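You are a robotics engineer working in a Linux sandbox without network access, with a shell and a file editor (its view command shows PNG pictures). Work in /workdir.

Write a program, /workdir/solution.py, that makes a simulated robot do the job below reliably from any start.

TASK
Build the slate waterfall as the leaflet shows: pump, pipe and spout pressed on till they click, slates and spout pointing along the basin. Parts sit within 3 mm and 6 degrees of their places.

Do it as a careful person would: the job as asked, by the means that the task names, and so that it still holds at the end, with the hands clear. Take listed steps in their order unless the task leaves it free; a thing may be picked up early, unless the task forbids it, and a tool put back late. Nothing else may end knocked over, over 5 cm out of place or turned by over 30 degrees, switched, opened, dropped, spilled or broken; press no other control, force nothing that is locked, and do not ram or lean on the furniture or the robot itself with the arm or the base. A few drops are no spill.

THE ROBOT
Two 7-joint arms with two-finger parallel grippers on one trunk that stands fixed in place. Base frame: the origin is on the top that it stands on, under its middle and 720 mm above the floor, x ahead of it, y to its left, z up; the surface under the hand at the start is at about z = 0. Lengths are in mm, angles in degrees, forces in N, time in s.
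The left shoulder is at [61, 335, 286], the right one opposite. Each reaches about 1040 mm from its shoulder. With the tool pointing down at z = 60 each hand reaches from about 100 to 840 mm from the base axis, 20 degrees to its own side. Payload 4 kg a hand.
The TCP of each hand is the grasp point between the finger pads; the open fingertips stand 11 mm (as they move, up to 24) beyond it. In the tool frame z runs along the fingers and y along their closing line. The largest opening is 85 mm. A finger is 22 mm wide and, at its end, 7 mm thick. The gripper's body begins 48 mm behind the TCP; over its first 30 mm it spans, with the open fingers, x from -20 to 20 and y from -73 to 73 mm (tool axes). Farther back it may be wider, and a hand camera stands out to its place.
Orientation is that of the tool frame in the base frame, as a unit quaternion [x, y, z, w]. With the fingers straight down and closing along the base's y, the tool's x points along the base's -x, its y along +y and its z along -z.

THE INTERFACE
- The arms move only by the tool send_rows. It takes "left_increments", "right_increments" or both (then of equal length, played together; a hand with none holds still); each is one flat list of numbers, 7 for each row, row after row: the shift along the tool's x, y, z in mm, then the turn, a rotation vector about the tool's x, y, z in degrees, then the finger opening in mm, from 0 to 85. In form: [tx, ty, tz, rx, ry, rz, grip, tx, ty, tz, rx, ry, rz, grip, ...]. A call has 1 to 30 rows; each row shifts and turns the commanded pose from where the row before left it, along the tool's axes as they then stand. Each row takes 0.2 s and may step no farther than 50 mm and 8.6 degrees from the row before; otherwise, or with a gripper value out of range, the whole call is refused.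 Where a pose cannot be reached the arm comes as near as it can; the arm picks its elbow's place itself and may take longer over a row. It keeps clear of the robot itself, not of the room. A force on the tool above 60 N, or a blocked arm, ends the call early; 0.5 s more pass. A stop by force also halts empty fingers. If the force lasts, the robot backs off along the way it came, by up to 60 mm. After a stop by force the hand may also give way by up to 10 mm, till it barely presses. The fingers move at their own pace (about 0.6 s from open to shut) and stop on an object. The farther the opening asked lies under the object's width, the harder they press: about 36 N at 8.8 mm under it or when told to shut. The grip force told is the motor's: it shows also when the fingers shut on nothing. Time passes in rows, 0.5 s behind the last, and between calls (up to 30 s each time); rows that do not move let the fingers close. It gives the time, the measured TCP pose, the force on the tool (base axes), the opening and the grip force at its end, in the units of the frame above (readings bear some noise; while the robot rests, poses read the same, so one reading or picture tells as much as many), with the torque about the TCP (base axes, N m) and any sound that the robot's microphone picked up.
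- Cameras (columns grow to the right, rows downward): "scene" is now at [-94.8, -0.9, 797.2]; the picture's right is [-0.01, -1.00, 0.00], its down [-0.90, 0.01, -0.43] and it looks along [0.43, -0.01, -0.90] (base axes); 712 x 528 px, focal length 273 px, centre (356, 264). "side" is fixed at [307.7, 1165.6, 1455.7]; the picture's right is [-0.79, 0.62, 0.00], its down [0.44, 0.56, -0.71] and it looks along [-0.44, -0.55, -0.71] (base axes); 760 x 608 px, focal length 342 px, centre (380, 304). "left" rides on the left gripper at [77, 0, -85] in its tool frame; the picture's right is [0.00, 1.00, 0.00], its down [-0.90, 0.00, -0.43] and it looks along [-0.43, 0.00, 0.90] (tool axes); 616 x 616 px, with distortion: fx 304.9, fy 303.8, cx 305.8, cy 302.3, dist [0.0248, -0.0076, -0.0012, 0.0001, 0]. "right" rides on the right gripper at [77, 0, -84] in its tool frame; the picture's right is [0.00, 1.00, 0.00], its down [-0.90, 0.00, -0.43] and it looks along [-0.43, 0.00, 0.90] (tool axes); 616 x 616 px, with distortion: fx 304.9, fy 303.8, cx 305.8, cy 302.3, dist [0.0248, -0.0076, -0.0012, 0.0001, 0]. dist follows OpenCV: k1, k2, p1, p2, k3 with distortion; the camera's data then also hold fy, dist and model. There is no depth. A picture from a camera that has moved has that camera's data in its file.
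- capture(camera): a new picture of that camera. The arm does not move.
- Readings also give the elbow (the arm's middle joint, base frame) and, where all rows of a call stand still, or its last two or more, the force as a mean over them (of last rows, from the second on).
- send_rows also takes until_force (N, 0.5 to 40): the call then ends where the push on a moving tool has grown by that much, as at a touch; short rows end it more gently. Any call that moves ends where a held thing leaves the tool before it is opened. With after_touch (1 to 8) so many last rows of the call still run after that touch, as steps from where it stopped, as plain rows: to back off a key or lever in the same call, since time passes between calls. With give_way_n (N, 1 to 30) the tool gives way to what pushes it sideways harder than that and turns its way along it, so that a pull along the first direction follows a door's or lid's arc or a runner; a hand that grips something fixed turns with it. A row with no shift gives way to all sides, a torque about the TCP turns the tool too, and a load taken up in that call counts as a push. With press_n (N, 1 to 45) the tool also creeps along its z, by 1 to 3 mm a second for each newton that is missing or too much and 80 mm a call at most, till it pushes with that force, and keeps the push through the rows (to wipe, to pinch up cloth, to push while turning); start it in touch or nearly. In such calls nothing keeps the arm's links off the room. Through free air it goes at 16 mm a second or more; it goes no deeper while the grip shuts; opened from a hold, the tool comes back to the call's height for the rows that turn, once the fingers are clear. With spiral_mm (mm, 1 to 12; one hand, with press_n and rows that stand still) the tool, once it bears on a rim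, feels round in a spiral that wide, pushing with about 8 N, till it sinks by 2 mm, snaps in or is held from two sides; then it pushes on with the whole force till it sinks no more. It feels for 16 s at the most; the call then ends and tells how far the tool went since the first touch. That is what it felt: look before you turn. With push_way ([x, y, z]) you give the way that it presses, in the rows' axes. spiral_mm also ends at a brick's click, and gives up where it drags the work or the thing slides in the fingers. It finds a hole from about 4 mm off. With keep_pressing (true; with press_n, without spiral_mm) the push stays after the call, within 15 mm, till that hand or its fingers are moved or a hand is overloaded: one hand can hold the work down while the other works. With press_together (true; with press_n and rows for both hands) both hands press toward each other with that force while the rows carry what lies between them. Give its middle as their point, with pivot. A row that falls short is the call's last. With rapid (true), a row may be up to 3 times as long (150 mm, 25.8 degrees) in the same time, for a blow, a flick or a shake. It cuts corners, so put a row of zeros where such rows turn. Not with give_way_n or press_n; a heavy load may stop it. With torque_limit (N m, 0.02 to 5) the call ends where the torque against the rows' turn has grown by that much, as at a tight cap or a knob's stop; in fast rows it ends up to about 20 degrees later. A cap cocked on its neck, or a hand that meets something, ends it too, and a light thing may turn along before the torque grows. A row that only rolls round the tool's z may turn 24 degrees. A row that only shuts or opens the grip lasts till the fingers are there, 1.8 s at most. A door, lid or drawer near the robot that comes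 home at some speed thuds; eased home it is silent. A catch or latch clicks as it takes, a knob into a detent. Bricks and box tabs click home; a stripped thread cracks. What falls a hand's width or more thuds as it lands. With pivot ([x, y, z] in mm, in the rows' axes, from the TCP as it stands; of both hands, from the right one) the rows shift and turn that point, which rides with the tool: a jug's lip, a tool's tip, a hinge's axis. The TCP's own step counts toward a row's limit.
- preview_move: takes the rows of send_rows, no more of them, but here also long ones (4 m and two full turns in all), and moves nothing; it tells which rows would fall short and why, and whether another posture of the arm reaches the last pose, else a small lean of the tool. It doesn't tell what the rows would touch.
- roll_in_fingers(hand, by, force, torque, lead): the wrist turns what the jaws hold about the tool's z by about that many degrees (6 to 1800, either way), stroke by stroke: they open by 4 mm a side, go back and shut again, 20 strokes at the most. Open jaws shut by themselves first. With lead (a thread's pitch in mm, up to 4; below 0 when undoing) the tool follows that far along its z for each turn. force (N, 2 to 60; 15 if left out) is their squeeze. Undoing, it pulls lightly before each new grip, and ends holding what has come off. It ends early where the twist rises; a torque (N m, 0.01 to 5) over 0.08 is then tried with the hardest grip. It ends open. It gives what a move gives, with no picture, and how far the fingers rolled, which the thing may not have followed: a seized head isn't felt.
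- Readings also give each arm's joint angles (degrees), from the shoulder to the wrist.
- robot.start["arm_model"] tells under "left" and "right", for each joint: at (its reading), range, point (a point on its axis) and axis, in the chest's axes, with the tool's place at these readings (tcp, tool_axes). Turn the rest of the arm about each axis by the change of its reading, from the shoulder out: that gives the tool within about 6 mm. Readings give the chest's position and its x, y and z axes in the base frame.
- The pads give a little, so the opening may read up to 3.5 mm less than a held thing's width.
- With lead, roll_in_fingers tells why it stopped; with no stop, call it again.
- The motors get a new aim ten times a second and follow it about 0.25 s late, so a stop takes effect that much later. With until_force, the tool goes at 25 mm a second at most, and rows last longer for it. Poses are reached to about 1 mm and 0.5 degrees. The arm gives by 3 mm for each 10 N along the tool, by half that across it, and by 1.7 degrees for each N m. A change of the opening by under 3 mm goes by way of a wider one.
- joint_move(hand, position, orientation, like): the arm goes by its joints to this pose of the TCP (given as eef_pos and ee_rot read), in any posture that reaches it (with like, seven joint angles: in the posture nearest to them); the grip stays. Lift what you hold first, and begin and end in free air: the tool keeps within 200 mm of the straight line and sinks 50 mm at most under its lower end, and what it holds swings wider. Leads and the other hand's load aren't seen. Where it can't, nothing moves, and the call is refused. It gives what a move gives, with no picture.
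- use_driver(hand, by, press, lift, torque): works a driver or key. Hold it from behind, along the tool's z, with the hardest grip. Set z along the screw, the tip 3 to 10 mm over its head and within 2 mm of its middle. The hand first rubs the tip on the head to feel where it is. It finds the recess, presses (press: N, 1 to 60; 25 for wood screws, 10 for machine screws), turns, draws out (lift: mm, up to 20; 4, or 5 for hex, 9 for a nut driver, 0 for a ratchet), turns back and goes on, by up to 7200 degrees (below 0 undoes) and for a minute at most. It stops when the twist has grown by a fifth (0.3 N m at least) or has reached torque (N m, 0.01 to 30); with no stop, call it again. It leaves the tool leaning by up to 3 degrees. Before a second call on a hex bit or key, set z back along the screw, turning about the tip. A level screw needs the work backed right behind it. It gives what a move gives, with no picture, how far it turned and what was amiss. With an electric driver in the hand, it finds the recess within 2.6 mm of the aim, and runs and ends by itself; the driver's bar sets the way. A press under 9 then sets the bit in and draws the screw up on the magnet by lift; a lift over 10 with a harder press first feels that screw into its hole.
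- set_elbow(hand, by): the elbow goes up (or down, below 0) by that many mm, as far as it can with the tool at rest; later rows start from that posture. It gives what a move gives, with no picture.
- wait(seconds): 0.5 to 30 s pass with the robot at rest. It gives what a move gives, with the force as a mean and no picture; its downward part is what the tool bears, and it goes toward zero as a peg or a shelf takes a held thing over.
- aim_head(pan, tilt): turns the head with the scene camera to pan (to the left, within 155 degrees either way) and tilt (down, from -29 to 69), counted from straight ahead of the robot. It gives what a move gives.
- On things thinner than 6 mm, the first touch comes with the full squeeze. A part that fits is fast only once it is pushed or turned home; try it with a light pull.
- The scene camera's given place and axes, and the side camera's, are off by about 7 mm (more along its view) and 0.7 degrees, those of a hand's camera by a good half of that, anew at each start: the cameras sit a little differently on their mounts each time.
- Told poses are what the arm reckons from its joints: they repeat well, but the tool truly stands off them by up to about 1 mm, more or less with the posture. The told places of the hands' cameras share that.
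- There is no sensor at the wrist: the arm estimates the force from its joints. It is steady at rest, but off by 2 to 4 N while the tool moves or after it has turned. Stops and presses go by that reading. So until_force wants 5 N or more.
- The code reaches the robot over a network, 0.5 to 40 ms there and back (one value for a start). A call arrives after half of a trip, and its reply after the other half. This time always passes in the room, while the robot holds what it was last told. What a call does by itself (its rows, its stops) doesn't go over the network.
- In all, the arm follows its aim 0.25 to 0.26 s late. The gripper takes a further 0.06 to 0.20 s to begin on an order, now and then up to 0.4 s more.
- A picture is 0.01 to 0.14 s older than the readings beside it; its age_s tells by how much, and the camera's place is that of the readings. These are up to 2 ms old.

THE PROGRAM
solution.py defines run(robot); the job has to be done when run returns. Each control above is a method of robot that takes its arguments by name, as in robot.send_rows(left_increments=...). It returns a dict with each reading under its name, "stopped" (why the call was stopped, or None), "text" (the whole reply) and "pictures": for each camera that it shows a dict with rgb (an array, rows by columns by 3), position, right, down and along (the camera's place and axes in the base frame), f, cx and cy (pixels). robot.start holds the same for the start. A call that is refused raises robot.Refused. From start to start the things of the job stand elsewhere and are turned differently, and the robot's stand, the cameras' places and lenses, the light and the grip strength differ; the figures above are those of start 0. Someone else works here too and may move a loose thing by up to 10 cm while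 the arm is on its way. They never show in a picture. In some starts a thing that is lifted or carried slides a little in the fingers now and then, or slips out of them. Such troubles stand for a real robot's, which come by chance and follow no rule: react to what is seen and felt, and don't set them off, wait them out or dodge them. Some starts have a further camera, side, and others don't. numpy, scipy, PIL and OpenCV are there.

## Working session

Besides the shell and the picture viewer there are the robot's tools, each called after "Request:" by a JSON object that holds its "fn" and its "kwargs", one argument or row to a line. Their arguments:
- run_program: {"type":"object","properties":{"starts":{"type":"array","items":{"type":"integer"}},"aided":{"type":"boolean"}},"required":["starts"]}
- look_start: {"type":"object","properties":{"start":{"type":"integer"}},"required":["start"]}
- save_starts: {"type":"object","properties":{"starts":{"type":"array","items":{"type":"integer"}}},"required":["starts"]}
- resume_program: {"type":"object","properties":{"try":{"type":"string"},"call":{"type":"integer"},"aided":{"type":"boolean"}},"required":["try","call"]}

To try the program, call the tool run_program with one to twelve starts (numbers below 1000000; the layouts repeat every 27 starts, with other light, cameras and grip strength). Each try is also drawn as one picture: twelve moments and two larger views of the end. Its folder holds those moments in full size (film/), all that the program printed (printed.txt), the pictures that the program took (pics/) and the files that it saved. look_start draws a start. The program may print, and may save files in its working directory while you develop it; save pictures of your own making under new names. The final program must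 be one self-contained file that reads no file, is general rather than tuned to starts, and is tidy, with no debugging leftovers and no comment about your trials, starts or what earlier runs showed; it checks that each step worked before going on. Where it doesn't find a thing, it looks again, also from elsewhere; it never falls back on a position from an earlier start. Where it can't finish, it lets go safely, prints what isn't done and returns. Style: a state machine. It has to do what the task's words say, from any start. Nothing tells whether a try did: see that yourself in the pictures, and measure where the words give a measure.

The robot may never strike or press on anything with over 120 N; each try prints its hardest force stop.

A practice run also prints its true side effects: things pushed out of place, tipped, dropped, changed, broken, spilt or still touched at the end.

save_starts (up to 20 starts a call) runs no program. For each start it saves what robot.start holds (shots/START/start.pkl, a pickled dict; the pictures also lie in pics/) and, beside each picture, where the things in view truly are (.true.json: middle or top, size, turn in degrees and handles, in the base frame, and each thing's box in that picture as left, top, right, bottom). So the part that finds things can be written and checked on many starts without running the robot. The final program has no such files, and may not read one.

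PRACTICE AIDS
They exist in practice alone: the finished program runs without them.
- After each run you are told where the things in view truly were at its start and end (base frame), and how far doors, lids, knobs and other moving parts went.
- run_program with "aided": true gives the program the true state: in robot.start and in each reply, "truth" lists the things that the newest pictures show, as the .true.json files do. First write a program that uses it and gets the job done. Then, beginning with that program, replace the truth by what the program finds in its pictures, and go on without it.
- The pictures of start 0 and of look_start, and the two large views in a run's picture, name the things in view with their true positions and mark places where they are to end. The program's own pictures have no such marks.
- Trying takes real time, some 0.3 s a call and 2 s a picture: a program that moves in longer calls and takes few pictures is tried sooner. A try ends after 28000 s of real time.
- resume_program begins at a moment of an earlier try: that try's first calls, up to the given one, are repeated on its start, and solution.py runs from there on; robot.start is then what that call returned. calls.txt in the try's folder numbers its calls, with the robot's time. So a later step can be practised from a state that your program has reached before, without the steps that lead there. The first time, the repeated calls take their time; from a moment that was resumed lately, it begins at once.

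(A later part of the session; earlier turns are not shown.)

```bash
cd /workdir; cat src/30_camera.py src/35_fit.py src/37_find.py
```

```text
# ---------------------------------------------------------------- pictures

# Colours relative to the board's, as log(red / green), log(green / blue) and log(green): mean and spread.
PALETTE = (("board", (0.00, 0.01, -0.1), (0.03, 0.05, 0.35)),
           ("bench", (0.035, -0.08, -0.6), (0.03, 0.045, 0.42)),
           ("bench", (0.10, -0.03, -1.15), (0.04, 0.06, 0.35)),
           ("rack", (0.145, 0.08, -0.35), (0.035, 0.07, 0.3)),
           ("table", (0.49, 0.42, -0.45), (0.05, 0.13, 0.3)),
           ("basin", (-0.14, -0.19, 0.0), (0.035, 0.06, 0.35)),
           ("basin", (-0.09, -0.10, -0.35), (0.025, 0.06, 0.3)),
           ("grate", (-0.26, -0.24, -0.8), (0.03, 0.05, 0.5)),
           ("slate", (-0.235, -0.37, -0.45), (0.035, 0.045, 0.35)),
           ("slate", (-0.21, -0.31, -1.2), (0.05, 0.09, 0.5)),
           ("pump", (-0.17, -0.32, -1.2), (0.04, 0.06, 0.4)),
           ("pump", (-0.07, -0.13, -2.0), (0.08, 0.15, 0.42)),
           ("filter", (-0.80, -0.70, -0.5), (0.15, 0.15, 0.6)),
           ("brass", (0.03, 0.32, 0.0), (0.06, 0.11, 0.3)),
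           ("brass", (0.12, 0.52, -0.4), (0.05, 0.13, 0.45)),
           ("brass", (0.25, 0.95, -0.8), (0.08, 0.3, 0.5)),
           ("pot", (0.45, 0.13, -0.85), (0.06, 0.07, 0.45)),
           ("pot", (0.56, 0.32, -1.4), (0.05, 0.09, 0.4)),
           ("soil", (0.20, 0.02, -1.4), (0.05, 0.07, 0.4)),
           ("pipe", (0.61, 0.80, -1.25), (0.05, 0.18, 0.4)),
           ("pipe", (0.44, 0.40, -1.05), (0.08, 0.11, 0.4)),
           ("pipe", (0.29, 0.19, 0.0), (0.05, 0.08, 0.2)),
           ("leaf", (-0.50, 0.75, -0.8), (0.17, 0.4, 0.7)))
LOOK_ALIKES = {"slate": (("pump", 0.7), ("grate", 0.3)), "pump": (("slate", 0.6), ("grate", 0.2)),
               "grate": (("pump", 0.6), ("slate", 0.5)), "pot": (("soil", 0.4), ("leaf", 0.4)), "pipe": (("table", 0.4),)}
TO_TONES = np.array([[1, 0, 0], [-1, 1, 1], [0, -1, 0]], np.float32)


class Mount:
    """How a camera truly sits relative to its told place, and how it renders the board's colour."""

    def __init__(self):
        self.error = np.eye(4)
        self.white = None
        self.calibrated = False


class View:
    """One picture with its camera."""

    def __init__(self, picture, mount):
        self.rgb = np.asarray(picture["rgb"], np.uint8)
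        self.height, self.width = self.rgb.shape[:2]
        self.mount = mount
        self.told = shift(*picture["position"])
        axes = np.array([picture["right"], picture["down"], picture["along"]], float).T
        self.told[:3, :3] = Rotation.from_matrix(axes).as_matrix()
        self.focal = np.array([picture["f"], picture.get("fy", picture["f"])], float)
        self.centre = np.array([picture["cx"], picture["cy"]], float)
        self.distortion = np.array(picture.get("dist", np.zeros(5)), float)
        self.in_front = []
        self.blocked = np.zeros((self.height, self.width), np.uint8)
        self.shares = None

    def log_colours(self):
        return np.log(cv2.GaussianBlur(self.rgb.astype(np.float32), (0, 0), 0.7) + 4)

    def share(self, colour):
        """For each pixel, how likely it is to show that colour, from 0 to 255."""
        if self.shares is None:
            logs = self.log_colours()
            tones = np.moveaxis((logs - self.mount.white.astype(np.float32)) @ TO_TONES, -1, 0).copy()
            red, green, blue = np.moveaxis(1.5 * np.exp(-2 * logs), -1, 0)
            grain, likelihood = (red + green, green + blue, green), {}
            for name, means, spreads in PALETTE:
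                variances = [noise + spread ** 2 for noise, spread in zip(grain, spreads)]
                distance = sum((tone - mean) ** 2 / variance for tone, mean, variance in zip(tones, means, variances))
                density = (1 + distance / 10) ** -6.5 / np.sqrt(variances[0] * variances[1] * variances[2])
                likelihood[name] = likelihood.get(name, 0) + density
            total = sum(likelihood.values()) + 0.02
            likelihood = {name: density + sum(part * likelihood[other] for other, part in LOOK_ALIKES.get(name, ()))
                          for name, density in likelihood.items()}
            self.shares = {name: (255 * density / total).astype(np.uint8) for name, density in likelihood.items()}
        return self.shares[colour]

    def cover(self, bodies=()):
        """Notes more convex bodies that hide the scene, and the part of the picture that all of them take up."""
        self.in_front += bodies
        self.blocked[:] = 0
        for corners in self.in_front:
            local = carry(inverse(self.pose), corners)
            if local[:, 2].min() > 0:
                outline = cv2.convexHull(self.pixels(local).round().astype(np.int32))
                cv2.fillConvexPoly(self.blocked, outline, 1)
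                cv2.polylines(self.blocked, [outline], True, 1, 5)

    @property
    def pose(self):
        return self.told @ self.mount.error

    @property
    def eye(self):
        return self.pose[:3, 3]

    def pixels(self, local):
        flat = np.clip(local[..., :2] / np.maximum(local[..., 2:], 1.0), -20, 20)
        x, y = np.moveaxis(np.clip(flat, -1.5, 1.5), -1, 0)
        k1, k2, p1, p2, k3 = self.distortion
        r2 = np.minimum(x * x + y * y, 2.5)
        radial = 1 + r2 * (k1 + r2 * (k2 + r2 * k3))
        skew = np.stack([2 * p1 * x * y + p2 * (r2 + 2 * x * x), p1 * (r2 + 2 * y * y) + 2 * p2 * x * y], axis=-1)
        return (flat * radial[..., None] + skew) * self.focal + self.centre

    def project(self, points):
        return self.pixels(carry(inverse(self.pose), points))

    def rays(self, pixels):
        flat = (np.asarray(pixels, float).reshape(-1, 1, 2) - self.centre) / self.focal
        flat = cv2.undistortPoints(flat, np.eye(3), self.distortion)[:, 0]
        return unit(np.c_[flat, np.ones(len(flat))] @ self.pose[:3, :3].T)

    def on_level(self, pixels, z):
        rays = self.rays(pixels)
        return self.eye + rays * ((z - self.eye[2]) / np.minimum(rays[:, 2:], -1e-3))

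    def shows(self, pixels, border=3):
        column, row = np.moveaxis(np.round(pixels).astype(int), -1, 0)
        inside = (column >= border) & (column < self.width - border) & (row >= border) & (row < self.height - border)
        return inside & (self.blocked[row.clip(0, self.height - 1), column.clip(0, self.width - 1)] == 0)


def sample(image, pixels):
    pixels = pixels.astype(np.float32)
    return cv2.remap(image, pixels[..., 0], pixels[..., 1], cv2.INTER_LINEAR, borderMode=cv2.BORDER_REPLICATE)


# ---------------------------------------------------------------- fitting shapes to pictures

@dataclass
class Matches:
    """Edge points of a shape in one picture, each with the picture's edge nearest to it."""
    local: np.ndarray           # the points in the camera's frame
    slope: np.ndarray           # pixels that a point moves across its edge for each mm along the camera's axes
    offset: np.ndarray          # pixels from the point to the picture's edge
    quality: np.ndarray
    weight: np.ndarray

    def trust(self, tolerance):
        return self.weight * self.quality * np.clip(1 - (self.offset / tolerance) ** 2, 0, 1) ** 2

    def jacobian(self, frame):
        """Change of the points' places with a small twist of the shape in a frame (given in the camera's)."""
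        slope, points = self.slope @ frame[:3, :3], carry(inverse(frame), self.local)
        return np.c_[slope, np.radians(np.cross(points, slope))]


@dataclass(order=True)
class Fit:
    score: float                # the share of the expected edges that the pictures show
    pose: np.ndarray = field(compare=False)


FREE, LEVEL, STANDING = (30,) * 6, (30, 30, 30, 0.01, 0.01, 30), (40, 40, 0.01, 0.01, 0.01, 20)


def match_edges(shape, pose, view, reach, others=()):
    """Looks for the shape's edges within `reach` pixels of where the pose puts them."""
    relative = inverse(view.pose) @ pose
    index, outline = shape.seen_from(inverse(relative)[:3, 3])
    local = carry(relative, shape.points[index])
    colours = shape.colours[shape.solid_of[index]]
    keep = view.shows(view.pixels(local)) & (local[:, 2] > 25) & shape.sharp[index]
    for other, other_pose in others:
        into = inverse(other_pose) @ view.pose
        keep[keep] = ~other.hides(carry(into, local[keep]), into[:3, 3], 0.7)
    if keep.sum() < 3:
        return None
    index, outline, local, colours = index[keep], outline[keep], local[keep], colours[keep]
    pixels = view.pixels(local)
    motion = np.stack([view.pixels(local + 0.1 * axis) - pixels for axis in np.eye(3)], axis=-1) / 0.1
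    along = np.einsum("nij,nj->ni", motion, shape.tangents[index] @ relative[:3, :3].T)
    across = unit(along[:, ::-1] * [1, -1])
    across *= np.sign(np.einsum("ni,nij,nj->n", across, motion, shape.outward[index] @ relative[:3, :3].T))[:, None]

    steps = np.arange(-reach - 3, reach + 3.1, 0.5)
    spots = pixels[:, None] + steps[:, None] * across[:, None]
    profile = np.mean([sample(view.rgb, spots + side * unit(along)[:, None]) for side in (-1.2, 0, 1.2)], axis=0)
    change = ndimage.gaussian_filter1d(profile, 1.4, axis=1, order=1) * 2
    steep = length(change)
    contrast = length(change / (ndimage.uniform_filter1d(profile, 7, axis=1) + 20))
    quality = contrast ** 2 / (contrast ** 2 + 0.05 ** 2)
    share = np.zeros_like(steep)
    for colour in set(colours):
        share[colours == colour] = sample(view.share(colour), spots[colours == colour]) / 255
    inside, outside = np.roll(share, 4, axis=1), np.roll(share, -5, axis=1)
    own = np.clip(2.5 * np.maximum(inside, np.roll(share, 6, axis=1)), 0, 1)
    quality *= 0.35 + 0.65 * own
    merit = quality * np.sqrt(contrast) * (1 - 0.6 * outside * outline[:, None]) * np.exp(-(steps / reach) ** 2)
    merit *= (steep >= np.roll(steep, 1, axis=1)) & (steep > np.roll(steep, -1, axis=1)) & (np.abs(steps) <= reach)
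    rows, best = np.arange(len(index)), merit.argmax(axis=1)
    before, peak, after = (steep[rows, best + k] for k in (-1, 0, 1))
    offset = steps[best] + 0.25 * np.clip((after - before) / np.maximum(2 * peak - before - after, 1e-6), -1, 1)
    return Matches(local, np.einsum("ni,nij->nj", across, motion), offset, quality[rows, best] * (merit[rows, best] > 0),
                   shape.spans[index] * length(along))


def fit_edges(shape, pose, views, reaches=(6, 4, 3, 2, 2), others=(), frame=None, spread=FREE, expected=None):
    """Moves the pose till the shape's edges lie on those of the pictures.

    It is held to the expected pose (or the given one) by `spread`: mm along and degrees about the frame's axes.
    """
    frame = shift(*carry(pose, shape.middle)) if frame is None else frame
    expected = pose if expected is None else expected
    for reach in (*reaches, None):
        found = [(view, match_edges(shape, pose, view, reach or 2, others)) for view in views]
        found = [(view, matches) for view, matches in found if matches is not None]
        if reach is None or not found:
            extent = sum(matches.weight.sum() for _, matches in found)
            return Fit(float(sum(matches.trust(2.5).sum() for _, matches in found) / max(extent, 60)), pose)
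        jacobian = np.vstack([matches.jacobian(inverse(view.pose) @ frame) for view, matches in found])
        offset = np.concatenate([matches.offset for _, matches in found])
        weight = np.concatenate([matches.weight * matches.quality for _, matches in found])
        drift = inverse(frame) @ pose @ inverse(expected) @ frame
        step = robust_step(jacobian, offset, weight, reach, spread, np.r_[drift[:3, 3], turn_vector(drift)])
        pose = frame @ twist(step) @ inverse(frame) @ pose


def robust_step(jacobian, offset, weight, reach, spread, drift):
    """The step that best explains the offsets, with stray ones left out, and with a little swelling of all edges allowed."""
    jacobian, stiffness = np.c_[jacobian, np.ones(len(offset))], np.diag(np.r_[spread, 0.5] ** -2.0)
    step, pull = np.zeros(7), stiffness @ np.r_[drift, 0]
    for scale in np.geomspace(reach, max(0.5, reach / 5), 5):
        trust = 0.015 * weight / (1 + ((offset - jacobian @ step) / scale) ** 2) ** 1.5
        step = np.linalg.solve(jacobian.T * trust @ jacobian + stiffness, jacobian.T @ (trust * offset) - pull)
    return step[:6]


def evidence(shape, pose, rival, view, others):
    """How many pixels of edge the picture shows where the pose puts them and the rival pose does not."""
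    matches = match_edges(shape, pose, view, 2, others)
    if matches is None:
        return 0.0
    apart = carry(inverse(view.pose) @ rival @ inverse(pose) @ view.pose, matches.local) - matches.local
    return matches.trust(2.5)[np.abs(np.sum(matches.slope * apart, axis=1)) > 2.5].sum()


def fit_held(shape, hold, tool, view, others):
    """How the shape sits between the fingers (in the tool frame), given how it sat when last seen or when taken."""
    def fit_from(pose, reaches, spread):
        return fit_edges(shape, pose, [view], reaches, others, pads, spread, tool @ hold.pose)

    pads, before = tool @ shift(z=12), tool @ hold.pose
    if hold.score == 1:
        best = fit_from(before, (9, 6, 4, 3, 2), (1.5, 1.5, 1.5, 0.7, 0.7, 2))
    else:
        best = fit_from(before, (3, 2), (0.3, 0.3, 0.3, 0.2, 0.2, 0.4))
    starts = [shift(z=-drop) @ pads @ turn(Y_AXIS, angle) @ inverse(pads) @ before
              for drop, angle in ((0, 0), (5, 0), (10, 0), (-5, 0), (0, 7), (0, -7), (6, 7), (6, -7))]
    moved = max(fit_from(pose, (12, 8, 6, 4, 3, 2), (6, 0.5, 8, 0.7, 8, 1.5)) for pose in starts)
    if evidence(shape, moved.pose, best.pose, view, others) > 1.5 * evidence(shape, best.pose, moved.pose, view, others) + 20:
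        best = moved
    return Fit(best.score, inverse(tool) @ best.pose)


def align_mount(mount, shape, views, poses):
    """Sets the mount so that the poses at which single views show a level shape agree. Gives that pose and the misfit."""
    points = shape.points[shape.sharp][::5]
    seen = [view.project(carry(pose, points)) for view, pose in zip(views, poses)]
    shown = [view.shows(pixels) for view, pixels in zip(views, seen)]

    def misfit(unknowns):
        mount.error = twist(unknowns[4:])
        moved = carry(levelled(poses[0]) @ shift(*unknowns[:3]) @ turn(Z_AXIS, unknowns[3]), points)
        offsets = [(view.project(moved) - pixels)[mask].ravel() / np.sqrt(mask.sum())
                   for view, pixels, mask in zip(views, seen, shown)]
        return np.concatenate([*offsets, unknowns[4:] / [15, 15, 30, 2, 2, 2]])

    unknowns = least_squares(misfit, np.zeros(10)).x
    return levelled(poses[0]) @ shift(*unknowns[:3]) @ turn(Z_AXIS, unknowns[3]), length(misfit(unknowns)) / len(views) ** 0.5


# ---------------------------------------------------------------- finding things

GROUND_STEP = 5
UNSEEN = 0.35                   # what a hidden piece of an outline counts for, between a wrong one (0) and a right one (1)
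UPRIGHT_TURNS = spins(36)
ANY_TURNS = tuple(spin @ swing(up, Z_AXIS) for up in sphere_points(40) for spin in spins(10))


def find_board(view):
    """The board's pose, but for a half turn, from a picture of the whole bench; and how plainly it shows."""
    step, half = 5.0, 170
    origin = view.on_level(view.centre, 0)[0]
    xs, ys = np.meshgrid(*[np.arange(-half, half + 1) * step] * 2)
    pixels = view.project(origin + np.stack([xs, ys, 0 * xs], axis=-1))
    light = cv2.GaussianBlur(sample(view.log_colours() @ np.float32([0, 2.5, -1.5]), pixels), (0, 0), 1.3)
    light[~view.shows(pixels)] = np.nan
    best = 0.0, None
    for angle in np.arange(-90, 90, 1.5):
        turned = cv2.warpAffine(light, cv2.getRotationMatrix2D((half, half), angle, 1), light.shape, borderValue=np.nan)
        slopes = np.nan_to_num(np.gradient(turned))
        squares = slopes * slopes
        along_y, along_x = np.tanh(slopes / 0.08) * (squares / (squares.sum(axis=0) + 1e-6)) ** 2
        for level in range(-170, 171, 10):
            scale = view.eye[2] / (view.eye[2] - level)
            a, b = (round(size * scale / step) for size in BOARD[1][:2])
            sides, ends = cv2.blur(along_y, (2 * a + 1, 1))[:, a:-a], cv2.blur(along_x, (1, 2 * b + 1))[b:-b]
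            scores = (sides[:-2 * b] - sides[2 * b:]) / 3 + (ends[:, :-2 * a] - ends[:, 2 * a:]) / 6
            _, score, _, (column, row) = cv2.minMaxLoc(scores)
            if score > best[0]:
                middle = origin + carry(turn(Z_AXIS, angle), step * np.array([column + a - half, row + b - half, 0]))
                best = score, shift(*(view.eye + (middle - view.eye) / scale)) @ turn(Z_AXIS, angle)
    return best[1], best[0]


def find_rim(views, around):
    """The pose near the given one at which the pictures best show the basin's rim."""
    step, half = 2, 130
    xs, ys = np.meshgrid(*[np.arange(-half, half + 1) * step] * 2)
    pattern = np.full((81, 111), -0.5, np.float32)
    pattern[4:-4, 4:-4], pattern[7:-7, 7:-7] = 1, 0
    fits = []
    for turned in (around @ turn(Z_AXIS, angle) for angle in range(-60, 61, 2)):
        points = carry(turned, np.stack([xs, ys, 0 * xs + RIM], axis=-1))
        share = np.mean([sample(view.share("basin"), view.project(points)) for view in views], axis=0, dtype=np.float32)
        _, score, _, corner = cv2.minMaxLoc(cv2.matchTemplate(share, pattern, cv2.TM_CCORR))
        fits.append(Fit(score, turned @ shift(*step * (np.add(corner, (55, 40)) - half))))
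    return max(fits).pose


def board_colour(views, board):
    """How the pictures render the bare board: the yellower half of its top, with stray colours left out."""
    spots = carry(board, np.array(grid(range(-400, 341, 10), range(-120, 121, 10), (0,), 0))[:, :3])
    logs = []
    for view in views:
        pixels = view.project(spots)
        logs.append(sample(view.log_colours(), pixels[None])[0][view.shows(pixels)])
    logs = np.vstack(logs)
    tones = (logs @ TO_TONES)[:, :2]
    chosen = tones.sum(axis=1) >= np.median(tones.sum(axis=1))
    for _ in range(3):
        distance = length(tones - np.median(tones[chosen], axis=0))
        chosen = distance <= max(0.07, distance.min())
    return np.median(logs[chosen], axis=0)


def likely_spots(shape, views, ground):
    """The points over the ground (a grid) where the pictures show a patch of the shape's colour and size, the best first."""
    colour = "leaf" if "leaf" in shape.colours else shape.colours[0]
    points = ground + Z_AXIS * min(np.ptp(shape.corners[:, 2]) / 2, 40)
    total, weight = 0.0, 1e-7
    for view in views:
        pixels = view.project(points)
        nearness = view.shows(pixels) / length(points - view.eye) ** 2
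        total += nearness * sample(view.share(colour), pixels) / 255
        weight += nearness
    size = np.median(np.ptp(shape.corners, axis=0)) / GROUND_STEP
    patch = ndimage.white_tophat(total / weight, int(2.5 * size))
    patch = ndimage.gaussian_filter(patch, size / 3) - 0.7 * ndimage.gaussian_filter(patch, size)
    peaks = (patch == ndimage.maximum_filter(patch, int(size) + 7)) & (patch > 0.03)
    return points[peaks][np.argsort(-patch[peaks])]


class Silhouettes:
    """Compares many poses of a shape at once with the patches of its colours in the pictures."""

    def __init__(self, shape, views):
        self.shape, self.views, self.maps = shape, views, []
        colours, self.layers = np.unique(shape.colours, return_inverse=True)
        self.centres = np.array([corners.mean(axis=0) for corners, _ in shape.solids])
        for view in views:
            maps = np.array([cv2.GaussianBlur(np.minimum(view.share(colour) / np.float32(190), 1), (0, 0), 1.0)
                             for colour in colours])
            maps[:, view.blocked > 0] = maps[:, [0, -1]] = maps[:, :, [0, -1]] = np.nan
            self.maps.append(maps)

    def outline(self, view, poses):
        eyes = np.einsum("nji,nj->ni", poses[:, :3, :3], view.eye - poses[:, :3, 3])
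        sights = ((eyes - self.shape.middle) @ SIGHT_LINES.T).argmax(axis=1)
        return [table[sights] for table in self.shape.outlines]

    @staticmethod
    def pixels(view, poses, points):
        """Rows and columns of points given in the shape's frame, a set of them for each pose."""
        relative = inverse(view.pose) @ poses
        local = points.reshape(len(poses), -1, 3) @ relative[:, :3, :3].transpose(0, 2, 1) + relative[:, None, :3, 3]
        pixels = view.pixels(local.reshape(points.shape)).round().astype(int)
        return pixels[..., 1].clip(0, view.height - 1), pixels[..., 0].clip(0, view.width - 1)

    def score(self, poses):
        """How well the shape's colours fill its outline, and nothing beyond it."""
        total = np.zeros(len(poses))
        for view, maps in zip(self.views, self.maps):
            points, across, solids = self.outline(view, poses)
            probes = np.stack([points - 2 * across, (points + self.centres[solids]) / 2, points + 3 * across], axis=1)
            shares = maps[(self.layers[solids][:, None], *self.pixels(view, poses, probes))]
            total += np.nan_to_num([0.5, 0.5, -1] @ shares, nan=UNSEEN).mean(axis=1)
        return total / len(self.views)

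    def improve(self, poses, reach, ground, level):
        """Draws the outlines toward the borders of the patches within reach (mm), and the shape toward the ground."""
        steps, lever = np.linspace(-reach, reach, 8), self.shape.radius
        stiffness = np.tile(np.diag([0.3, 0.3, 0.3, 1e9 if level else 0.3, 1e9 if level else 0.3, 0.3]), (len(poses), 1, 1))
        up = np.c_[poses[:, 2, :3], np.zeros((len(poses), 3))][..., None]
        lowest = (poses[:, 2, :3] @ self.shape.corners.T).min(axis=1) + poses[:, 2, 3]
        stiffness += 0.5 * up @ up.transpose(0, 2, 1)
        pull = 0.5 * up * (ground - lowest)[:, None, None]
        for view, maps in zip(self.views, self.maps):
            points, across, solids = self.outline(view, poses)
            probes = points[:, :, None] + steps[:, None] * across[:, :, None]
            shares = maps[(self.layers[solids][..., None], *self.pixels(view, poses, probes))]
            drops = np.nan_to_num(-np.diff(shares)).clip(0, 1) ** 2
            jacobian = np.concatenate([across, np.cross(points - self.shape.middle, across) / lever], axis=2)
            stiffness += jacobian.transpose(0, 2, 1) @ (jacobian * drops.sum(axis=2, keepdims=True))
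            pull += jacobian.transpose(0, 2, 1) @ (drops @ (steps[1:] + steps[:-1])[:, None] / 2)
        step = np.linalg.solve(stiffness, pull)[..., 0]
        return poses @ placed(Rotation.from_rotvec(step[:, 3:] / lever).as_matrix(), self.shape.middle,
                              self.shape.middle + step[:, :3])


def placed(rotations, point, targets):
    """Poses with these rotations that put the point at the targets."""
    poses = np.tile(np.eye(4), (len(rotations), 1, 1))
    poses[:, :3, :3], poses[:, :3, 3] = rotations, targets - rotations @ point
    return poses


def search_poses(silhouettes, spot, floor, level):
    """Likely poses of a shape that shows at the spot and rests at the floor's height, the best first."""
    shape, eye = silhouettes.shape, silhouettes.views[0].eye
    rotations = np.array(UPRIGHT_TURNS if level else UPRIGHT_TURNS + ANY_TURNS)[:, :3, :3]
    heights = floor + (rotations[:, 2] @ (shape.middle - shape.corners).T).max(axis=1)
    poses = placed(rotations, shape.middle, eye + (spot - eye) * (heights[:, None] - eye[2]) / (spot[2] - eye[2]))
    for reach, survivors in zip(np.geomspace(10 + shape.radius / 4, 4, 9), (400, 150, 90, 60, 40, 30, 30, 30, 30)):
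        poses = silhouettes.improve(poses, reach, floor, level)
        poses = poses[np.argsort(-silhouettes.score(poses))[:survivors]]
    return poses[silhouettes.score(poses) > UNSEEN + 0.03]


def clearest(views, spot, radius):
    """The three pictures, at most, that show the room around the spot best."""
    shown = np.array([view.shows(view.project(spot + 0.7 * radius * SIGHT_LINES)).mean() for view in views])
    merit = (shown > 0.4) * shown ** 3 / [length(view.eye - spot) for view in views]
    return [views[i] for i in np.argsort(-merit)[:3] if merit[i] > 0.4 * merit.max()]


def identify(part, views, spot, floor, others=(), plausible=lambda pose: 1.0):
    """The best fit of the part near the spot; its score also tells how well the part's colours fill it."""
    def fit_from(pose):
        fit = fit_edges(shape, pose, views, (8, 6, 4, 3, 2), others, spread=LEVEL if tilt(pose) < 0.1 else FREE)
        fit.score *= np.sqrt(np.clip(silhouettes.score(fit.pose[None])[0], 0, 1)) * plausible(fit.pose)
        return fit

    shape, nothing = part.shape, Fit(0.0, shift(*spot))
    views = clearest(views, spot, shape.radius)
    if not views:
        return nothing
    silhouettes = Silhouettes(shape, views)
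    distinct = list(search_poses(silhouettes, spot, floor, True)[:1])
    for pose in () if part.fitted else search_poses(silhouettes, spot, floor, False):
        if all(part.misplacement(pose, other)[1] > 12 for other in distinct):
            distinct.append(pose)
    best = max(map(fit_from, distinct[:4]), default=nothing)
    if best.score < 0.2:
        return best
    flips = [turn(Z_AXIS, 180), turn(X_AXIS, 180), turn(Y_AXIS, 180), turn(X_AXIS, 90)][:1 if part.fitted else 4]
    best = max(best, *(fit_from(best.pose @ about(shape.middle, flip)) for flip in flips))
    if not part.fitted and tilt(best.pose) < 15:
        level = levelled(best.pose, shape.middle)
        best = max(best, fit_from(level), fit_from(level @ turn(X_AXIS, 0.2)))
    return best


def calibrate(mount, basin, views, ground):
    """Sets the mount from pictures of the basin from several sides. Gives the basin's pose, or None if they disagree."""
    mount.error, pose = np.eye(4), None
    for spot in likely_spots(basin.shape, views, ground)[:1]:
        fits = [identify(basin, [view], spot, spot[2] - basin.shape.middle[2]) for view in views]
        for _ in range(3):
            good = [(view, fit.pose) for view, fit in zip(views, fits) if fit.score > max(0.45, 0.75 * max(fits).score)]
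            if len(good) < 3:
                return None
            pose, misfit = align_mount(mount, basin.shape, *zip(*good))
            fits = [fit_edges(basin.shape, pose, [view], (3, 2, 2), spread=(30, 30, 30, 1, 1, 30)) for view in views]
        mount.calibrated = len(good) > 3 and misfit < 0.8
    for view in views:
        view.cover()
    return pose if mount.calibrated else None
```

```bash
cd /workdir; cat src/40_kin.py src/50_arm.py src/60_plan.py
```

```text
# ---------------------------------------------------------------- kinematics and clearance

class Chain:
    """The kinematics of one arm; every method works on many postures at once."""

    def __init__(self, model, chest):
        self.at = np.array(model["at"], float)
        self.low, self.high = np.array(model["range"], float).T + [[3.0], [-3.0]]
        self.points = carry(chest, model["point"])
        self.axes = unit(np.array(model["axis"]) @ chest[:3, :3].T)
        self.cross = np.array([np.cross(np.eye(3), axis) for axis in self.axes])
        self.tool = shift(*carry(chest, model["tcp"]))
        axes = chest[:3, :3] @ np.array(model["tool_axes"]).T
        self.tool[:3, :3] = Rotation.from_matrix(axes).as_matrix()
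        self.shoulder = self.points[1]

    def forward(self, joints):
        """Tool poses, joint points and joint axes."""
        angles = np.radians(np.atleast_2d(joints) - self.at)
        count = len(angles)
        rotation, offset = np.tile(np.eye(3), (count, 1, 1)), np.zeros((count, 3))
        points, axes = np.empty((count, 7, 3)), np.empty((count, 7, 3))
        for i, cross in enumerate(self.cross):
            points[:, i] = rotation @ self.points[i] + offset
            axes[:, i] = rotation @ self.axes[i]
            angle = angles[:, i, None, None]
            rotation = rotation @ (np.eye(3) + np.sin(angle) * cross + (1 - np.cos(angle)) * (cross @ cross))
            offset = points[:, i] - rotation @ self.points[i]
        tools = np.tile(np.eye(4), (count, 1, 1))
        tools[:, :3, :3], tools[:, :3, 3] = rotation, offset
        return tools @ self.tool, points, axes

    def places(self, joints):
        return self.forward(joints)[0][:, :3, 3]

    def solve(self, targets, seeds, elbow_turn=None, rounds=30):
        """Joint angles for the target poses, and which of them were reached."""
        targets, joints = np.asarray(targets), np.array(seeds, float)
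        lever = 300.0
        for round_ in range(rounds + 1):
            tools, points, axes = self.forward(joints)
            miss = Rotation.from_matrix(targets[:, :3, :3] @ tools[:, :3, :3].transpose(0, 2, 1)).as_rotvec()
            error = np.c_[(targets[:, :3, 3] - tools[:, :3, 3]) / lever, miss]
            size = length(error)
            if round_ == rounds or (elbow_turn is None and size.max() < 1e-4):
                return joints, size < 2e-3
            columns = np.concatenate([np.cross(axes, tools[:, None, :3, 3] - points) / lever, axes], axis=2)
            pull = np.zeros_like(joints)
            if elbow_turn is not None:
                pull[:, 2] = np.radians(np.clip(elbow_turn - joints[:, 2], -15, 15)) * (round_ < rounds - 5)
            error = error * np.minimum(1, 0.6 / np.maximum(size, 1e-9))[:, None]
            error -= np.einsum("njk,nj->nk", columns, pull)
            damping = (1e-4 + 0.03 * np.minimum(size, 1))[:, None, None] * np.eye(6)
            step = columns @ np.linalg.solve(columns.transpose(0, 2, 1) @ columns + damping, error[..., None])
            joints = np.clip(joints + np.degrees(step[..., 0] + pull), self.low, self.high)

    def postures(self, targets, elbow_turn=0.0, bend=60.0):
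        """Elbow-up postures for the target poses, and which of them were reached."""
        targets = np.asarray(targets)
        seeds = np.tile([0.0, 25.0, elbow_turn, 100.0, 0.0, bend, 0.0], (len(targets), 1))
        wrist = targets[:, :3, 3] - targets[:, :3, 2] * length(self.points[5] - self.tool[:3, 3]) - self.shoulder
        seeds[:, 0] = np.degrees(np.arctan2(wrist[:, 1], wrist[:, 0])) * np.sign(self.axes[0, 2])
        tools, _, axes = self.forward(seeds)
        rest = Rotation.from_matrix(targets[:, :3, :3] @ tools[:, :3, :3].transpose(0, 2, 1)).as_quat()
        seeds[:, 6] = wrap(2 * np.degrees(np.arctan2(np.sum(rest[:, :3] * axes[:, 6], axis=1), rest[:, 3])))
        return self.solve(targets, np.clip(seeds, self.low, self.high), elbow_turn)


class Boxes:
    """Obstacles, each a pose with its lowest and highest corner, and perhaps a padding all round."""

    def __init__(self, boxes):
        self.into = np.float32([inverse(pose @ shift(*(np.add(low, high) / 2))) for pose, low, high, *_ in boxes])
        self.half = np.float32([np.subtract(high, low) / 2 for _, low, high, *_ in boxes])
        self.padding = np.float32([sum(box[3:]) for box in boxes])

    def distances(self, points, which):
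        into = self.into[which]
        x, y, z = (np.abs(into[:, :3, :3] @ points.T + into[:, :3, 3:]) - self.half[which, :, None]).swapaxes(0, 1)
        outside = np.sqrt(np.maximum(x, 0) ** 2 + np.maximum(y, 0) ** 2 + np.maximum(z, 0) ** 2)
        return outside + np.minimum(np.maximum(np.maximum(x, y), z), 0) - self.padding[which, None]

    def clearance(self, centres, radii, ample=40.0):
        """For each set of balls (sets x balls x 3), the least distance to any box, if that is less than ample."""
        sets = centres.reshape(-1, *centres.shape[-2:]).astype(np.float32)
        middles = (sets.min(axis=1) + sets.max(axis=1)) / 2
        bounds = (length(sets - middles[:, None]) + radii).max(axis=1)
        near = self.distances(middles, slice(None)) < bounds + ample
        least = np.full(len(sets), float(ample))
        for box in np.flatnonzero(near.any(axis=1)):
            distances = self.distances(sets[near[box]].reshape(-1, 3), [box]).reshape(-1, sets.shape[1])
            least[near[box]] = np.minimum(least[near[box]], (distances - radii).min(axis=1))
        return least.reshape(centres.shape[:-2])


def top_of(boxes, points):
    """The height of the highest of the upright boxes under or over each point."""
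    top = np.full(points.shape[:-1], -1000.0)
    for pose, low, high in boxes:
        local = carry(inverse(pose), points)[..., :2]
        within = np.all((local >= low[:2]) & (local <= high[:2]), axis=-1)
        top[within] = np.maximum(top[within], pose[2, 3] + high[2])
    return top


def fingertip(opening):
    """How far the fingertips stand beyond the grasp point."""
    return float(np.sqrt(57.15 ** 2 - (opening / 2 - 5.3) ** 2) - 32.4)


@cache
def hand_balls(opening):
    """Balls (x, y, z, radius) that fill the gripper and its camera, in the tool frame."""
    tip, inner = fingertip(opening), opening / 2
    finger = (grid((-9, -4.5, 0, 4.5, 9), (inner + 1.5, inner + 6), (tip - 1.5,), 1.5)
              + grid((-7.3, 0, 7.3), (inner + 3.7,), tip - np.arange(6, 36, 7), 3.7)
              + grid((-3.5, 3.5), (inner + 9,), tip - np.arange(12, 40, 8), 4.5))
    for y, z in np.linspace((inner + 12, tip - 47), (16, -80), 4):
        finger += grid((-11, 0, 11), (y,), (z,), 8.5)
    for y, z in np.linspace((inner + 24, tip - 52), (56 + opening / 10, -63 - 0.29 * opening), 4):
        finger += grid((-6, 6), (y,), (z,), 8.5)
    finger = np.array(finger + grid((0,), (40,), (-82,), 14))
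    body = (grid((-8, 8), (-10, 10), (-59, -76), 12) + grid((-22, 22), (-18, 18), (-97,), 15)
            + grid((0,), (0,), (-118, -140), 40) + grid((-45,), (-8, 8), (-96, -112), 16)
            + grid((53,), (0,), (-110,), 17) + grid((81,), (-8, 8), (-99,), 19) + grid((58,), (-26, 0, 26), (-155,), 27))
    return np.vstack([finger, finger * [1, -1, 1, 1], body])


def hand_solids(opening):
    """The corners of the convex pieces of the gripper that its own camera sees, in the tool frame."""
    tip, inner = fingertip(opening), opening / 2
    knuckle = block(-19, 19, inner + 3, inner + 33, tip - 58, tip - 42)
    finger = [block(-11, 11, inner, inner + 8, tip - 38, tip), block(-8, 8, inner + 2, inner + 14, tip - 45, tip - 6),
              np.vstack([knuckle, block(-14, 14, inner + 2, inner + 20, tip - 45, tip - 37), block(-20, 20, 6, 75, -85, -75)])]
    return finger + [piece * [1, -1, 1] for piece in finger] + [np.vstack([oblong(-15, 15, -22, 22, -48), oblong(-32, 32, -35, 35, -84)])]


def placed_balls(poses, balls):
    poses = np.asarray(poses)
    return balls[:, :3] @ poses[:, :3, :3].transpose(0, 2, 1) + poses[:, None, :3, 3], balls[:, 3]


def arm_balls(points, axes):
    """Centres and radii of balls that fill the links between the given joints."""
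    centres, radii = [], []
    for a, b, shares, radius in ((1, 3, np.linspace(0.2, 0.88, 6), 54), (3, 5, np.linspace(0.17, 0.85, 5), 52),
                                 (5, 6, np.linspace(0.25, 1, 4), 42)):
        centres += [points[:, a] + share * (points[:, b] - points[:, a]) for share in shares]
        radii += [radius] * len(shares)
    for joint, offset, radius in ((3, 30, 56), (5, 20, 45)):
        centres += [points[:, joint] + side * offset * axes[:, joint] for side in (-1, 1)]
        radii += [radius] * 2
    return np.stack(centres, axis=1), np.array(radii, float)


def beam(start, end, radius):
    """The obstacle made of all that is within the radius of the line from start to end."""
    return shift(*start) @ swing(Z_AXIS, end - start + 1e-6), (0, 0, 0), (0, 0, length(end - start)), radius


# ---------------------------------------------------------------- moving an arm

class Setback(Exception):
    """A step did not work out; the state machine takes stock and tries again."""


class Arm:
    """One arm: its readings, straight moves, planned moves and pictures."""

    def __init__(self, name, robot, readings):
        self.name, self.robot, self.readings = name, robot, readings
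        chest = shift(*readings["chest position"])
        chest[:3, :3] = np.array(readings["chest axes"]).T
        self.chain = Chain(readings["arm_model"][name], chest)
        self.mount = Mount()
        self.camera = inverse(self.pose) @ View(readings["pictures"][name], self.mount).told
        self.aim = self.pose        # the pose that it was last told to take
        self.rest = self.joints     # the posture that it waits in while the other arm works
        self.refusals = []          # the postures halfway along the moves that the robot would not make
        self.clicks = 0             # the joints that were heard to snap shut, less those that came apart
        self.opening = 85.0
        self.load = None            # the part in the fingers
        self.hold = None            # its fit in the tool frame
        self.held_width = 0.0

    def reading(self, key):
        return np.array(self.readings[f"{self.name}_{key}"], float)

    @property
    def pose(self):
        pose = shift(*self.reading("eef_pos"))
        pose[:3, :3] = Rotation.from_quat(self.reading("ee_rot")).as_matrix()
        return pose

    @property
    def joints(self):
        return self.reading("joint angles")

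    @property
    def width(self):
        return float(self.reading("width"))

    @property
    def resting(self):
        return max(gap(*self.chain.forward([self.joints, self.rest])[0])) < 15

    def balls(self):
        """Balls that fill the hand and what it holds."""
        if self.load is None:
            return hand_balls(self.opening)
        load = self.load.balls()
        return np.vstack([hand_balls(self.width), np.c_[carry(self.hold.pose, load[:, :3]), load[:, 3]]])

    def column(self, margin=0):
        shoulder = self.chain.shoulder
        return [beam(shoulder * [1, 1, 0], shoulder, 49 + margin), beam(shoulder, shoulder, 72 + margin)]

    def body(self):
        """The arm at rest, as an obstacle for the other one."""
        tools, points, _ = self.chain.forward(self.rest)
        links = [beam(points[0, a], points[0, b], radius) for a, b, radius in ((1, 3, 60), (3, 3, 85), (3, 5, 60), (5, 6, 60))]
        return self.column(12) + links + [(tools[0], (-60, -80, -180), (105, 80, 25))]

    def waiting_posture(self, swing_out, reach, height):
        """The posture with the hand down, that far from the shoulder and swung outward by that angle."""
        x, y, _ = self.chain.shoulder
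        pose = shift(x, y, height) @ turn(Z_AXIS, np.sign(y) * swing_out) @ shift(reach) @ turn(Z_AXIS, 180) @ TOOL_DOWN
        return self.chain.postures([pose])[0][0]

    @cached_property
    def ring_road(self):
        return np.array([self.waiting_posture(angle, reach, height) for angle in range(-75, 76, 25)
                         for reach, height in ((230, 230), (260, 310), (370, 215))])

    def solids(self):
        """The corners of convex pieces that hide from another camera what the arm hides."""
        tools, points, _ = self.chain.forward(self.joints)
        joints = [self.chain.shoulder * [1, 1, 0], *points[0, [1, 3, 5]], carry(tools[0], (0, 0, -110))]
        links = [np.vstack([a + 52 * SIGHT_LINES, b + 52 * SIGHT_LINES]) for a, b in zip(joints, joints[1:])]
        return links + [carry(tools[0], piece) for piece in (*hand_solids(self.width), block(30, 100, -50, 50, -180, -85))]

    def picture(self):
        """A picture from the hand, whose camera is taken to ride exactly with the tool."""
        view = View(self.robot.capture(camera=self.name)["pictures"][self.name], self.mount)
        view.told[:3, 3] = self.pose[:3, 3] - view.told[:3, :3] @ inverse(self.camera)[:3, 3]
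        view.cover([carry(self.pose, piece) for piece in hand_solids(self.width)])
        return view

    def note(self, reply):
        self.readings.update(reply)
        if reply["stopped"] or max(gap(self.aim, self.pose)) > 8:
            self.aim = self.pose
        for line in reply["text"].splitlines():
            if line.startswith("heard:"):
                self.clicks += len(re.findall("snap|click", line)) - line.count("pop")
        if self.load is not None:
            self.load.pose = self.pose @ self.hold.pose
            if self.width < self.held_width - 7:
                part, self.load = self.load, None
                self.set_fingers(self.held_width + RELEASE)
                raise Setback(f"the {part.name} slipped out of the fingers")
        return reply

    def holding_at(self, pose):
        """The tool's pose that puts the load at the given one."""
        return pose @ inverse(self.hold.pose)

    def play(self, steps, **options):
        """Moves the aim by the steps, each a pose in the tool frame, till something stops the arm."""
        for first in range(0, len(steps), 30):
            rows = []
            for step in steps[first:first + 30]:
                rows += [*step[:3, 3].tolist(), *turn_vector(step).tolist(), self.opening]
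                self.aim = self.aim @ step
            reply = self.note(self.robot.send_rows(**{f"{self.name}_increments": rows}, **options))
            if reply["stopped"]:
                break
        return reply

    def slide(self, target, pace=25.0, **options):
        """Moves in a straight line, by `pace` mm a row at the most."""
        distance, angle = gap(self.aim, target)
        count = int(max(distance / pace, angle / 6)) + 1
        poses = [between(self.aim, target, i / count) for i in range(count + 1)]
        return self.play([inverse(a) @ b for a, b in zip(poses, poses[1:])], **options)

    def push_down(self, force):
        self.play([np.eye(4)] * 3, press_n=force, push_way=(-self.pose[2, :3]).tolist())
        self.aim = self.pose

    def set_fingers(self, opening):
        self.opening = float(np.clip(opening, 0, 85))
        return self.play([np.eye(4)])

    def swing_to(self, joints):
        tool = self.chain.forward(joints)[0][0]
        reply = self.robot.joint_move(hand=self.name, position=tool[:3, 3].tolist(), like=joints.tolist(),
                                      orientation=Rotation.from_matrix(tool[:3, :3]).as_quat().tolist())
        self.aim = tool
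        return self.note(reply)


class Space:
    """What one arm has to keep clear of, and the postures and routes that do so."""

    def __init__(self, arm, boxes):
        self.arm, self.chain = arm, arm.chain
        self.for_links, self.for_hand = Boxes(boxes), Boxes(boxes + arm.column())

    def hand_room(self, tools, balls):
        return self.for_hand.clearance(*placed_balls(tools, balls))

    def track_room(self, tracks, balls):
        """The hand's least clearance along each track, from whose last pose but one the search goes outward."""
        room = np.full(len(tracks), np.inf)
        for tools in np.roll(tracks.swapaxes(0, 1), 2, axis=0):
            open_ = room > -3
            room[open_] = np.minimum(room[open_], self.hand_room(tools[open_], balls))
        return room

    def link_room(self, joints, balls):
        """Clearance of the links from the surroundings, and of the hand from its own upper arm."""
        tools, points, axes = self.chain.forward(joints)
        centres, radii = placed_balls(tools, balls)
        shoulder, upper = points[:, None, 1], points[:, None, 3] - points[:, None, 1]
        share = np.clip(np.sum((centres - shoulder) * upper, axis=2) / np.sum(upper * upper, axis=2), 0, 1)
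        own = (length(centres - shoulder - share[..., None] * upper) - radii - 75).min(axis=1)
        return np.minimum(self.for_links.clearance(*arm_balls(points, axes)), own)

    def room(self, joints, balls):
        return np.minimum(self.hand_room(self.chain.forward(joints)[0], balls), self.link_room(joints, balls))

    def reach(self, tracks, balls):
        """For each track of tool poses: the posture to begin it in, and the strain of following it."""
        tracks = np.asarray(tracks)
        first, strain = np.zeros((len(tracks), 7)), np.full(len(tracks), np.inf)
        for elbow_turn, bend in ((0, 60), (0, -40), (35, 60), (-35, 60)):
            open_ = np.flatnonzero(np.isinf(strain))
            if not len(open_):
                break
            joints, good = self.chain.postures(tracks[open_, 0], elbow_turn, bend)
            first[open_], worst = joints, np.zeros(len(open_))
            for k in range(tracks.shape[1]):
                before = joints
                joints, reached = self.chain.solve(tracks[open_, k], before, rounds=10)
                room = self.link_room(joints, balls)
                slack = np.minimum(joints - self.chain.low, self.chain.high - joints).min(axis=1)
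                good &= reached & (room > 4) & (np.abs(joints - before).max(axis=1) < 40) & (joints[:, 3] > 14)
                worst = np.maximum(worst, np.clip(1 - slack / 8, 0, 1) + np.clip(1 - room / 20, 0, 1)
                                   + np.clip(2 - joints[:, 3] / 20, 0, 2) + np.clip(1 - np.abs(joints[:, 5]) / 15, 0, 1))
            strain[open_[good]] = worst[good] + abs(elbow_turn) / 70
        return first, strain

    def route(self, goal, balls, margin=14.0):
        """The postures to pass through on the way to the goal, or None."""
        start = self.arm.joints
        end_room = np.minimum(self.room([start, goal], balls) - 1.5, margin)
        end_points = self.chain.places([start, goal])

        def clear(joints):
            needed = (end_room + 0.15 * length(self.chain.places(joints)[:, None] - end_points)).min(axis=1)
            return self.room(joints, balls) >= np.minimum(needed, margin)

        def passable(a, b):
            joints = np.linspace(a, b, int(np.abs(b - a) @ [12, 12, 9, 9, 5, 6, 2] / 25) + 3)
            refused = any(np.abs(joints - middle).max(axis=1).min() < 10 for middle in self.arm.refusals)
            return not refused and clear(joints[1::8]).all() and clear(joints).all()

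        if passable(start, goal):
            return self.legs(start, goal)
        nodes = self.waypoints(start, goal)
        nodes = np.vstack([start, goal, nodes[clear(nodes)]])
        points = self.chain.places(nodes)
        costs = np.abs(nodes[:, None] - nodes).max(axis=2) + length(points[:, None] - points) / 8 + 25
        passed = set()
        for failures in range(600):
            previous = dijkstra(costs, indices=1, return_predecessors=True)[1]
            if previous[0] < 0:
                break
            path = [0]
            while path[-1] != 1:
                path.append(previous[path[-1]])
            for a, b in itertools.pairwise(path):
                if (a, b) not in passed and not passable(nodes[a], nodes[b]):
                    # Legs that run close beside a barred one are tried later.
                    near_a, near_b = (np.exp(-(length(points - points[end]) / 90) ** 2) for end in (a, b))
                    costs += (4 + failures / 4) * (np.outer(near_a, near_b) + np.outer(near_b, near_a))
                    costs[a, b] = costs[b, a] = np.inf
                    break
                passed.add((a, b))
            else:
                return [posture for a, b in itertools.pairwise(path) for posture in self.legs(nodes[a], nodes[b])]
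        return None

    def legs(self, a, b):
        """Splits a move of the joints till the tool keeps near the straight line in each piece."""
        points = self.chain.places(np.linspace(a, b, 15))
        stray = length(points - np.linspace(points[0], points[-1], 15)).max()
        if stray < 150 and points[:, 2].min() > points[[0, -1], 2].min() - 35:
            return [b]
        return self.legs(a, (a + b) / 2) + self.legs((a + b) / 2, b)

    def waypoints(self, start, goal):
        """Postures above the ends and along the way between them, and some close around the shoulder."""
        seeds, targets = [], []
        for share in (0, 0.25, 0.5, 0.75, 1):
            joints = start + share * (goal - start)
            tool = self.chain.forward(joints)[0][0]
            sideways = [(0, 0), (70, 0), (-70, 0), (0, 70), (0, -70), (-150, 0)]
            moved = [shift(x, y, rise) @ tool for rise in (-40, 0, 35, 75, 120, 170) for x, y in sideways]
            targets += moved + [tool @ shift(z=-back) for back in (40, 100)]
            seeds += [joints] * (len(targets) - len(seeds))
        around = self.arm.ring_road.copy()
        around[:, 6] = (start[6] + goal[6]) / 2
        return np.vstack([self.chain.solve(targets, seeds, rounds=12)[0], around])


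# ---------------------------------------------------------------- choosing a grip

@dataclass(order=True)
class Transfer:
    """One way to take a part from where it lies, such that it can be brought to a goal."""
    cost: float
    arm: Arm = field(compare=False)
    lies: np.ndarray = field(compare=False)     # the part's pose, of those that look the same
    tool: np.ndarray = field(compare=False)     # in the part's frame
    width: float = field(compare=False)
    opening: float = field(compare=False)
    joints: np.ndarray = field(compare=False)   # the posture to begin in


LIFT = 45.0                     # how far a part is raised straight up before it is carried
PUSHING_GAP = 21.0              # how far behind a part the fingers come down to push it
RELEASE = 9.0                   # how much wider than a part the fingers open to let it go


def tightness(room):
    """The cost of a clearance: nothing when ample, infinite when there is none."""
    return np.where(room > 0.7, 3 * np.clip(1 - room / 6, 0, 1) ** 2 + np.clip(0.5 - room / 24, 0, 1), np.inf)


def back_off(part, grip):
    """How far the tool has to draw back along its axis till the fingertips are clear of the part."""
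    corners = np.vstack([block(*np.ravel(box, "F")) for box in part.boxes])
    nearest = carry(inverse(grip.tool), corners)[:, 2].min()
    return float(np.clip(fingertip(grip.width) - nearest + 14, 40, 85))


def add_strain(space, tracks, costs):
    """For tracks (two axes of them) that cost that much: the postures to begin in, and the costs with the arm's strain."""
    joints, open_ = np.zeros((*costs.shape, 7)), np.isfinite(costs)
    if open_.any():
        joints[open_], strain = space.reach(tracks[open_], hand_balls(60))
        costs[open_] += strain + (joints[open_][:, 6] / 200) ** 2
    return joints, costs


def pick_options(space, part, choices):
    """For each grip: the best twin and opening to take the part with, the posture before it and the cost."""
    tools = part.pose @ np.array(part.twins) @ np.array([grip.tool for grip in choices])[:, None]
    away = np.array([[shift(z=-back_off(part, grip) * share) for share in (1, 0.5, 0.2, 0)] for grip in choices])
    tracks = np.concatenate([tools[:, :, None] @ away[:, None], shift(z=LIFT) @ tools[:, :, None]], axis=2)
    widths = np.array([[grip.width] * len(part.twins) for grip in choices])
    costs, openings = np.full(widths.shape, np.inf), np.zeros(widths.shape)
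    for width in np.unique(widths):
        open_ = (widths == width) & (tools[..., 2, 2] < -0.1)
        for spare, extra in ((6, 1.5), (10, 0.5), (18, 0)):
            opening, cost = min(width + spare, 85), np.full(widths.shape, np.inf)
            cost[open_] = tightness(space.track_room(tracks[open_], hand_balls(opening))) + extra
            openings[cost < costs], costs, open_ = opening, np.minimum(cost, costs), np.isfinite(cost)
    costs += 3 * (1 + tools[..., 2, 2]) ** 2 + [[grip.cost] for grip in choices]
    for tool in part.failed_grasps:
        costs += 3 * (np.abs(tools - tool)[..., :3, :3].max(axis=(2, 3)) < 0.25)
    joints, costs = add_strain(space, tracks, costs)
    best = np.arange(len(costs)), costs.argmin(axis=1)
    return best[1], openings[best], joints[best], costs[best]


def place_options(space, part, goals, height, choices, grace=0.0):
    """For each grip and goal: the posture to lower the part in from that height, and the cost."""
    tracks, costs = [], []
    for grip in choices:
        tools = np.array(goals) @ grip.tool
        tracks.append(np.stack([shift(z=height * share) @ tools for share in (1, 0.66, 0.33, 0)]
                               + [tools @ shift(z=-back_off(part, grip))], axis=1))
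        costs.append(tightness(space.track_room(tracks[-1], hand_balls(grip.width + RELEASE)) + grace))
    return add_strain(space, np.array(tracks), np.array(costs))


def transfers(spaces, part, goals, height, choices):
    """The ways, with any of the arms and grips, to bring the part to one of the goals; the best first."""
    found, count = [], 8
    while choices:
        batch, choices, count = choices[:count], choices[count:], 2 * count
        for space in spaces:
            picks = [pick for pick in zip(batch, *pick_options(space, part, batch)) if np.isfinite(pick[-1])]
            place_costs = place_options(space, part, goals, height, [pick[0] for pick in picks])[1].min(axis=1) if picks else ()
            found += [Transfer(cost + more + 0.6 * space.arm.resting, space.arm, part.pose @ part.twins[twin], grip.tool,
                               grip.width, opening, joints)
                      for (grip, twin, opening, joints, cost), more in zip(picks, place_costs) if np.isfinite(more)]
        found.sort()
        while found and (not choices or found[0].cost < choices[0].cost + 1):
            yield found.pop(0)
```

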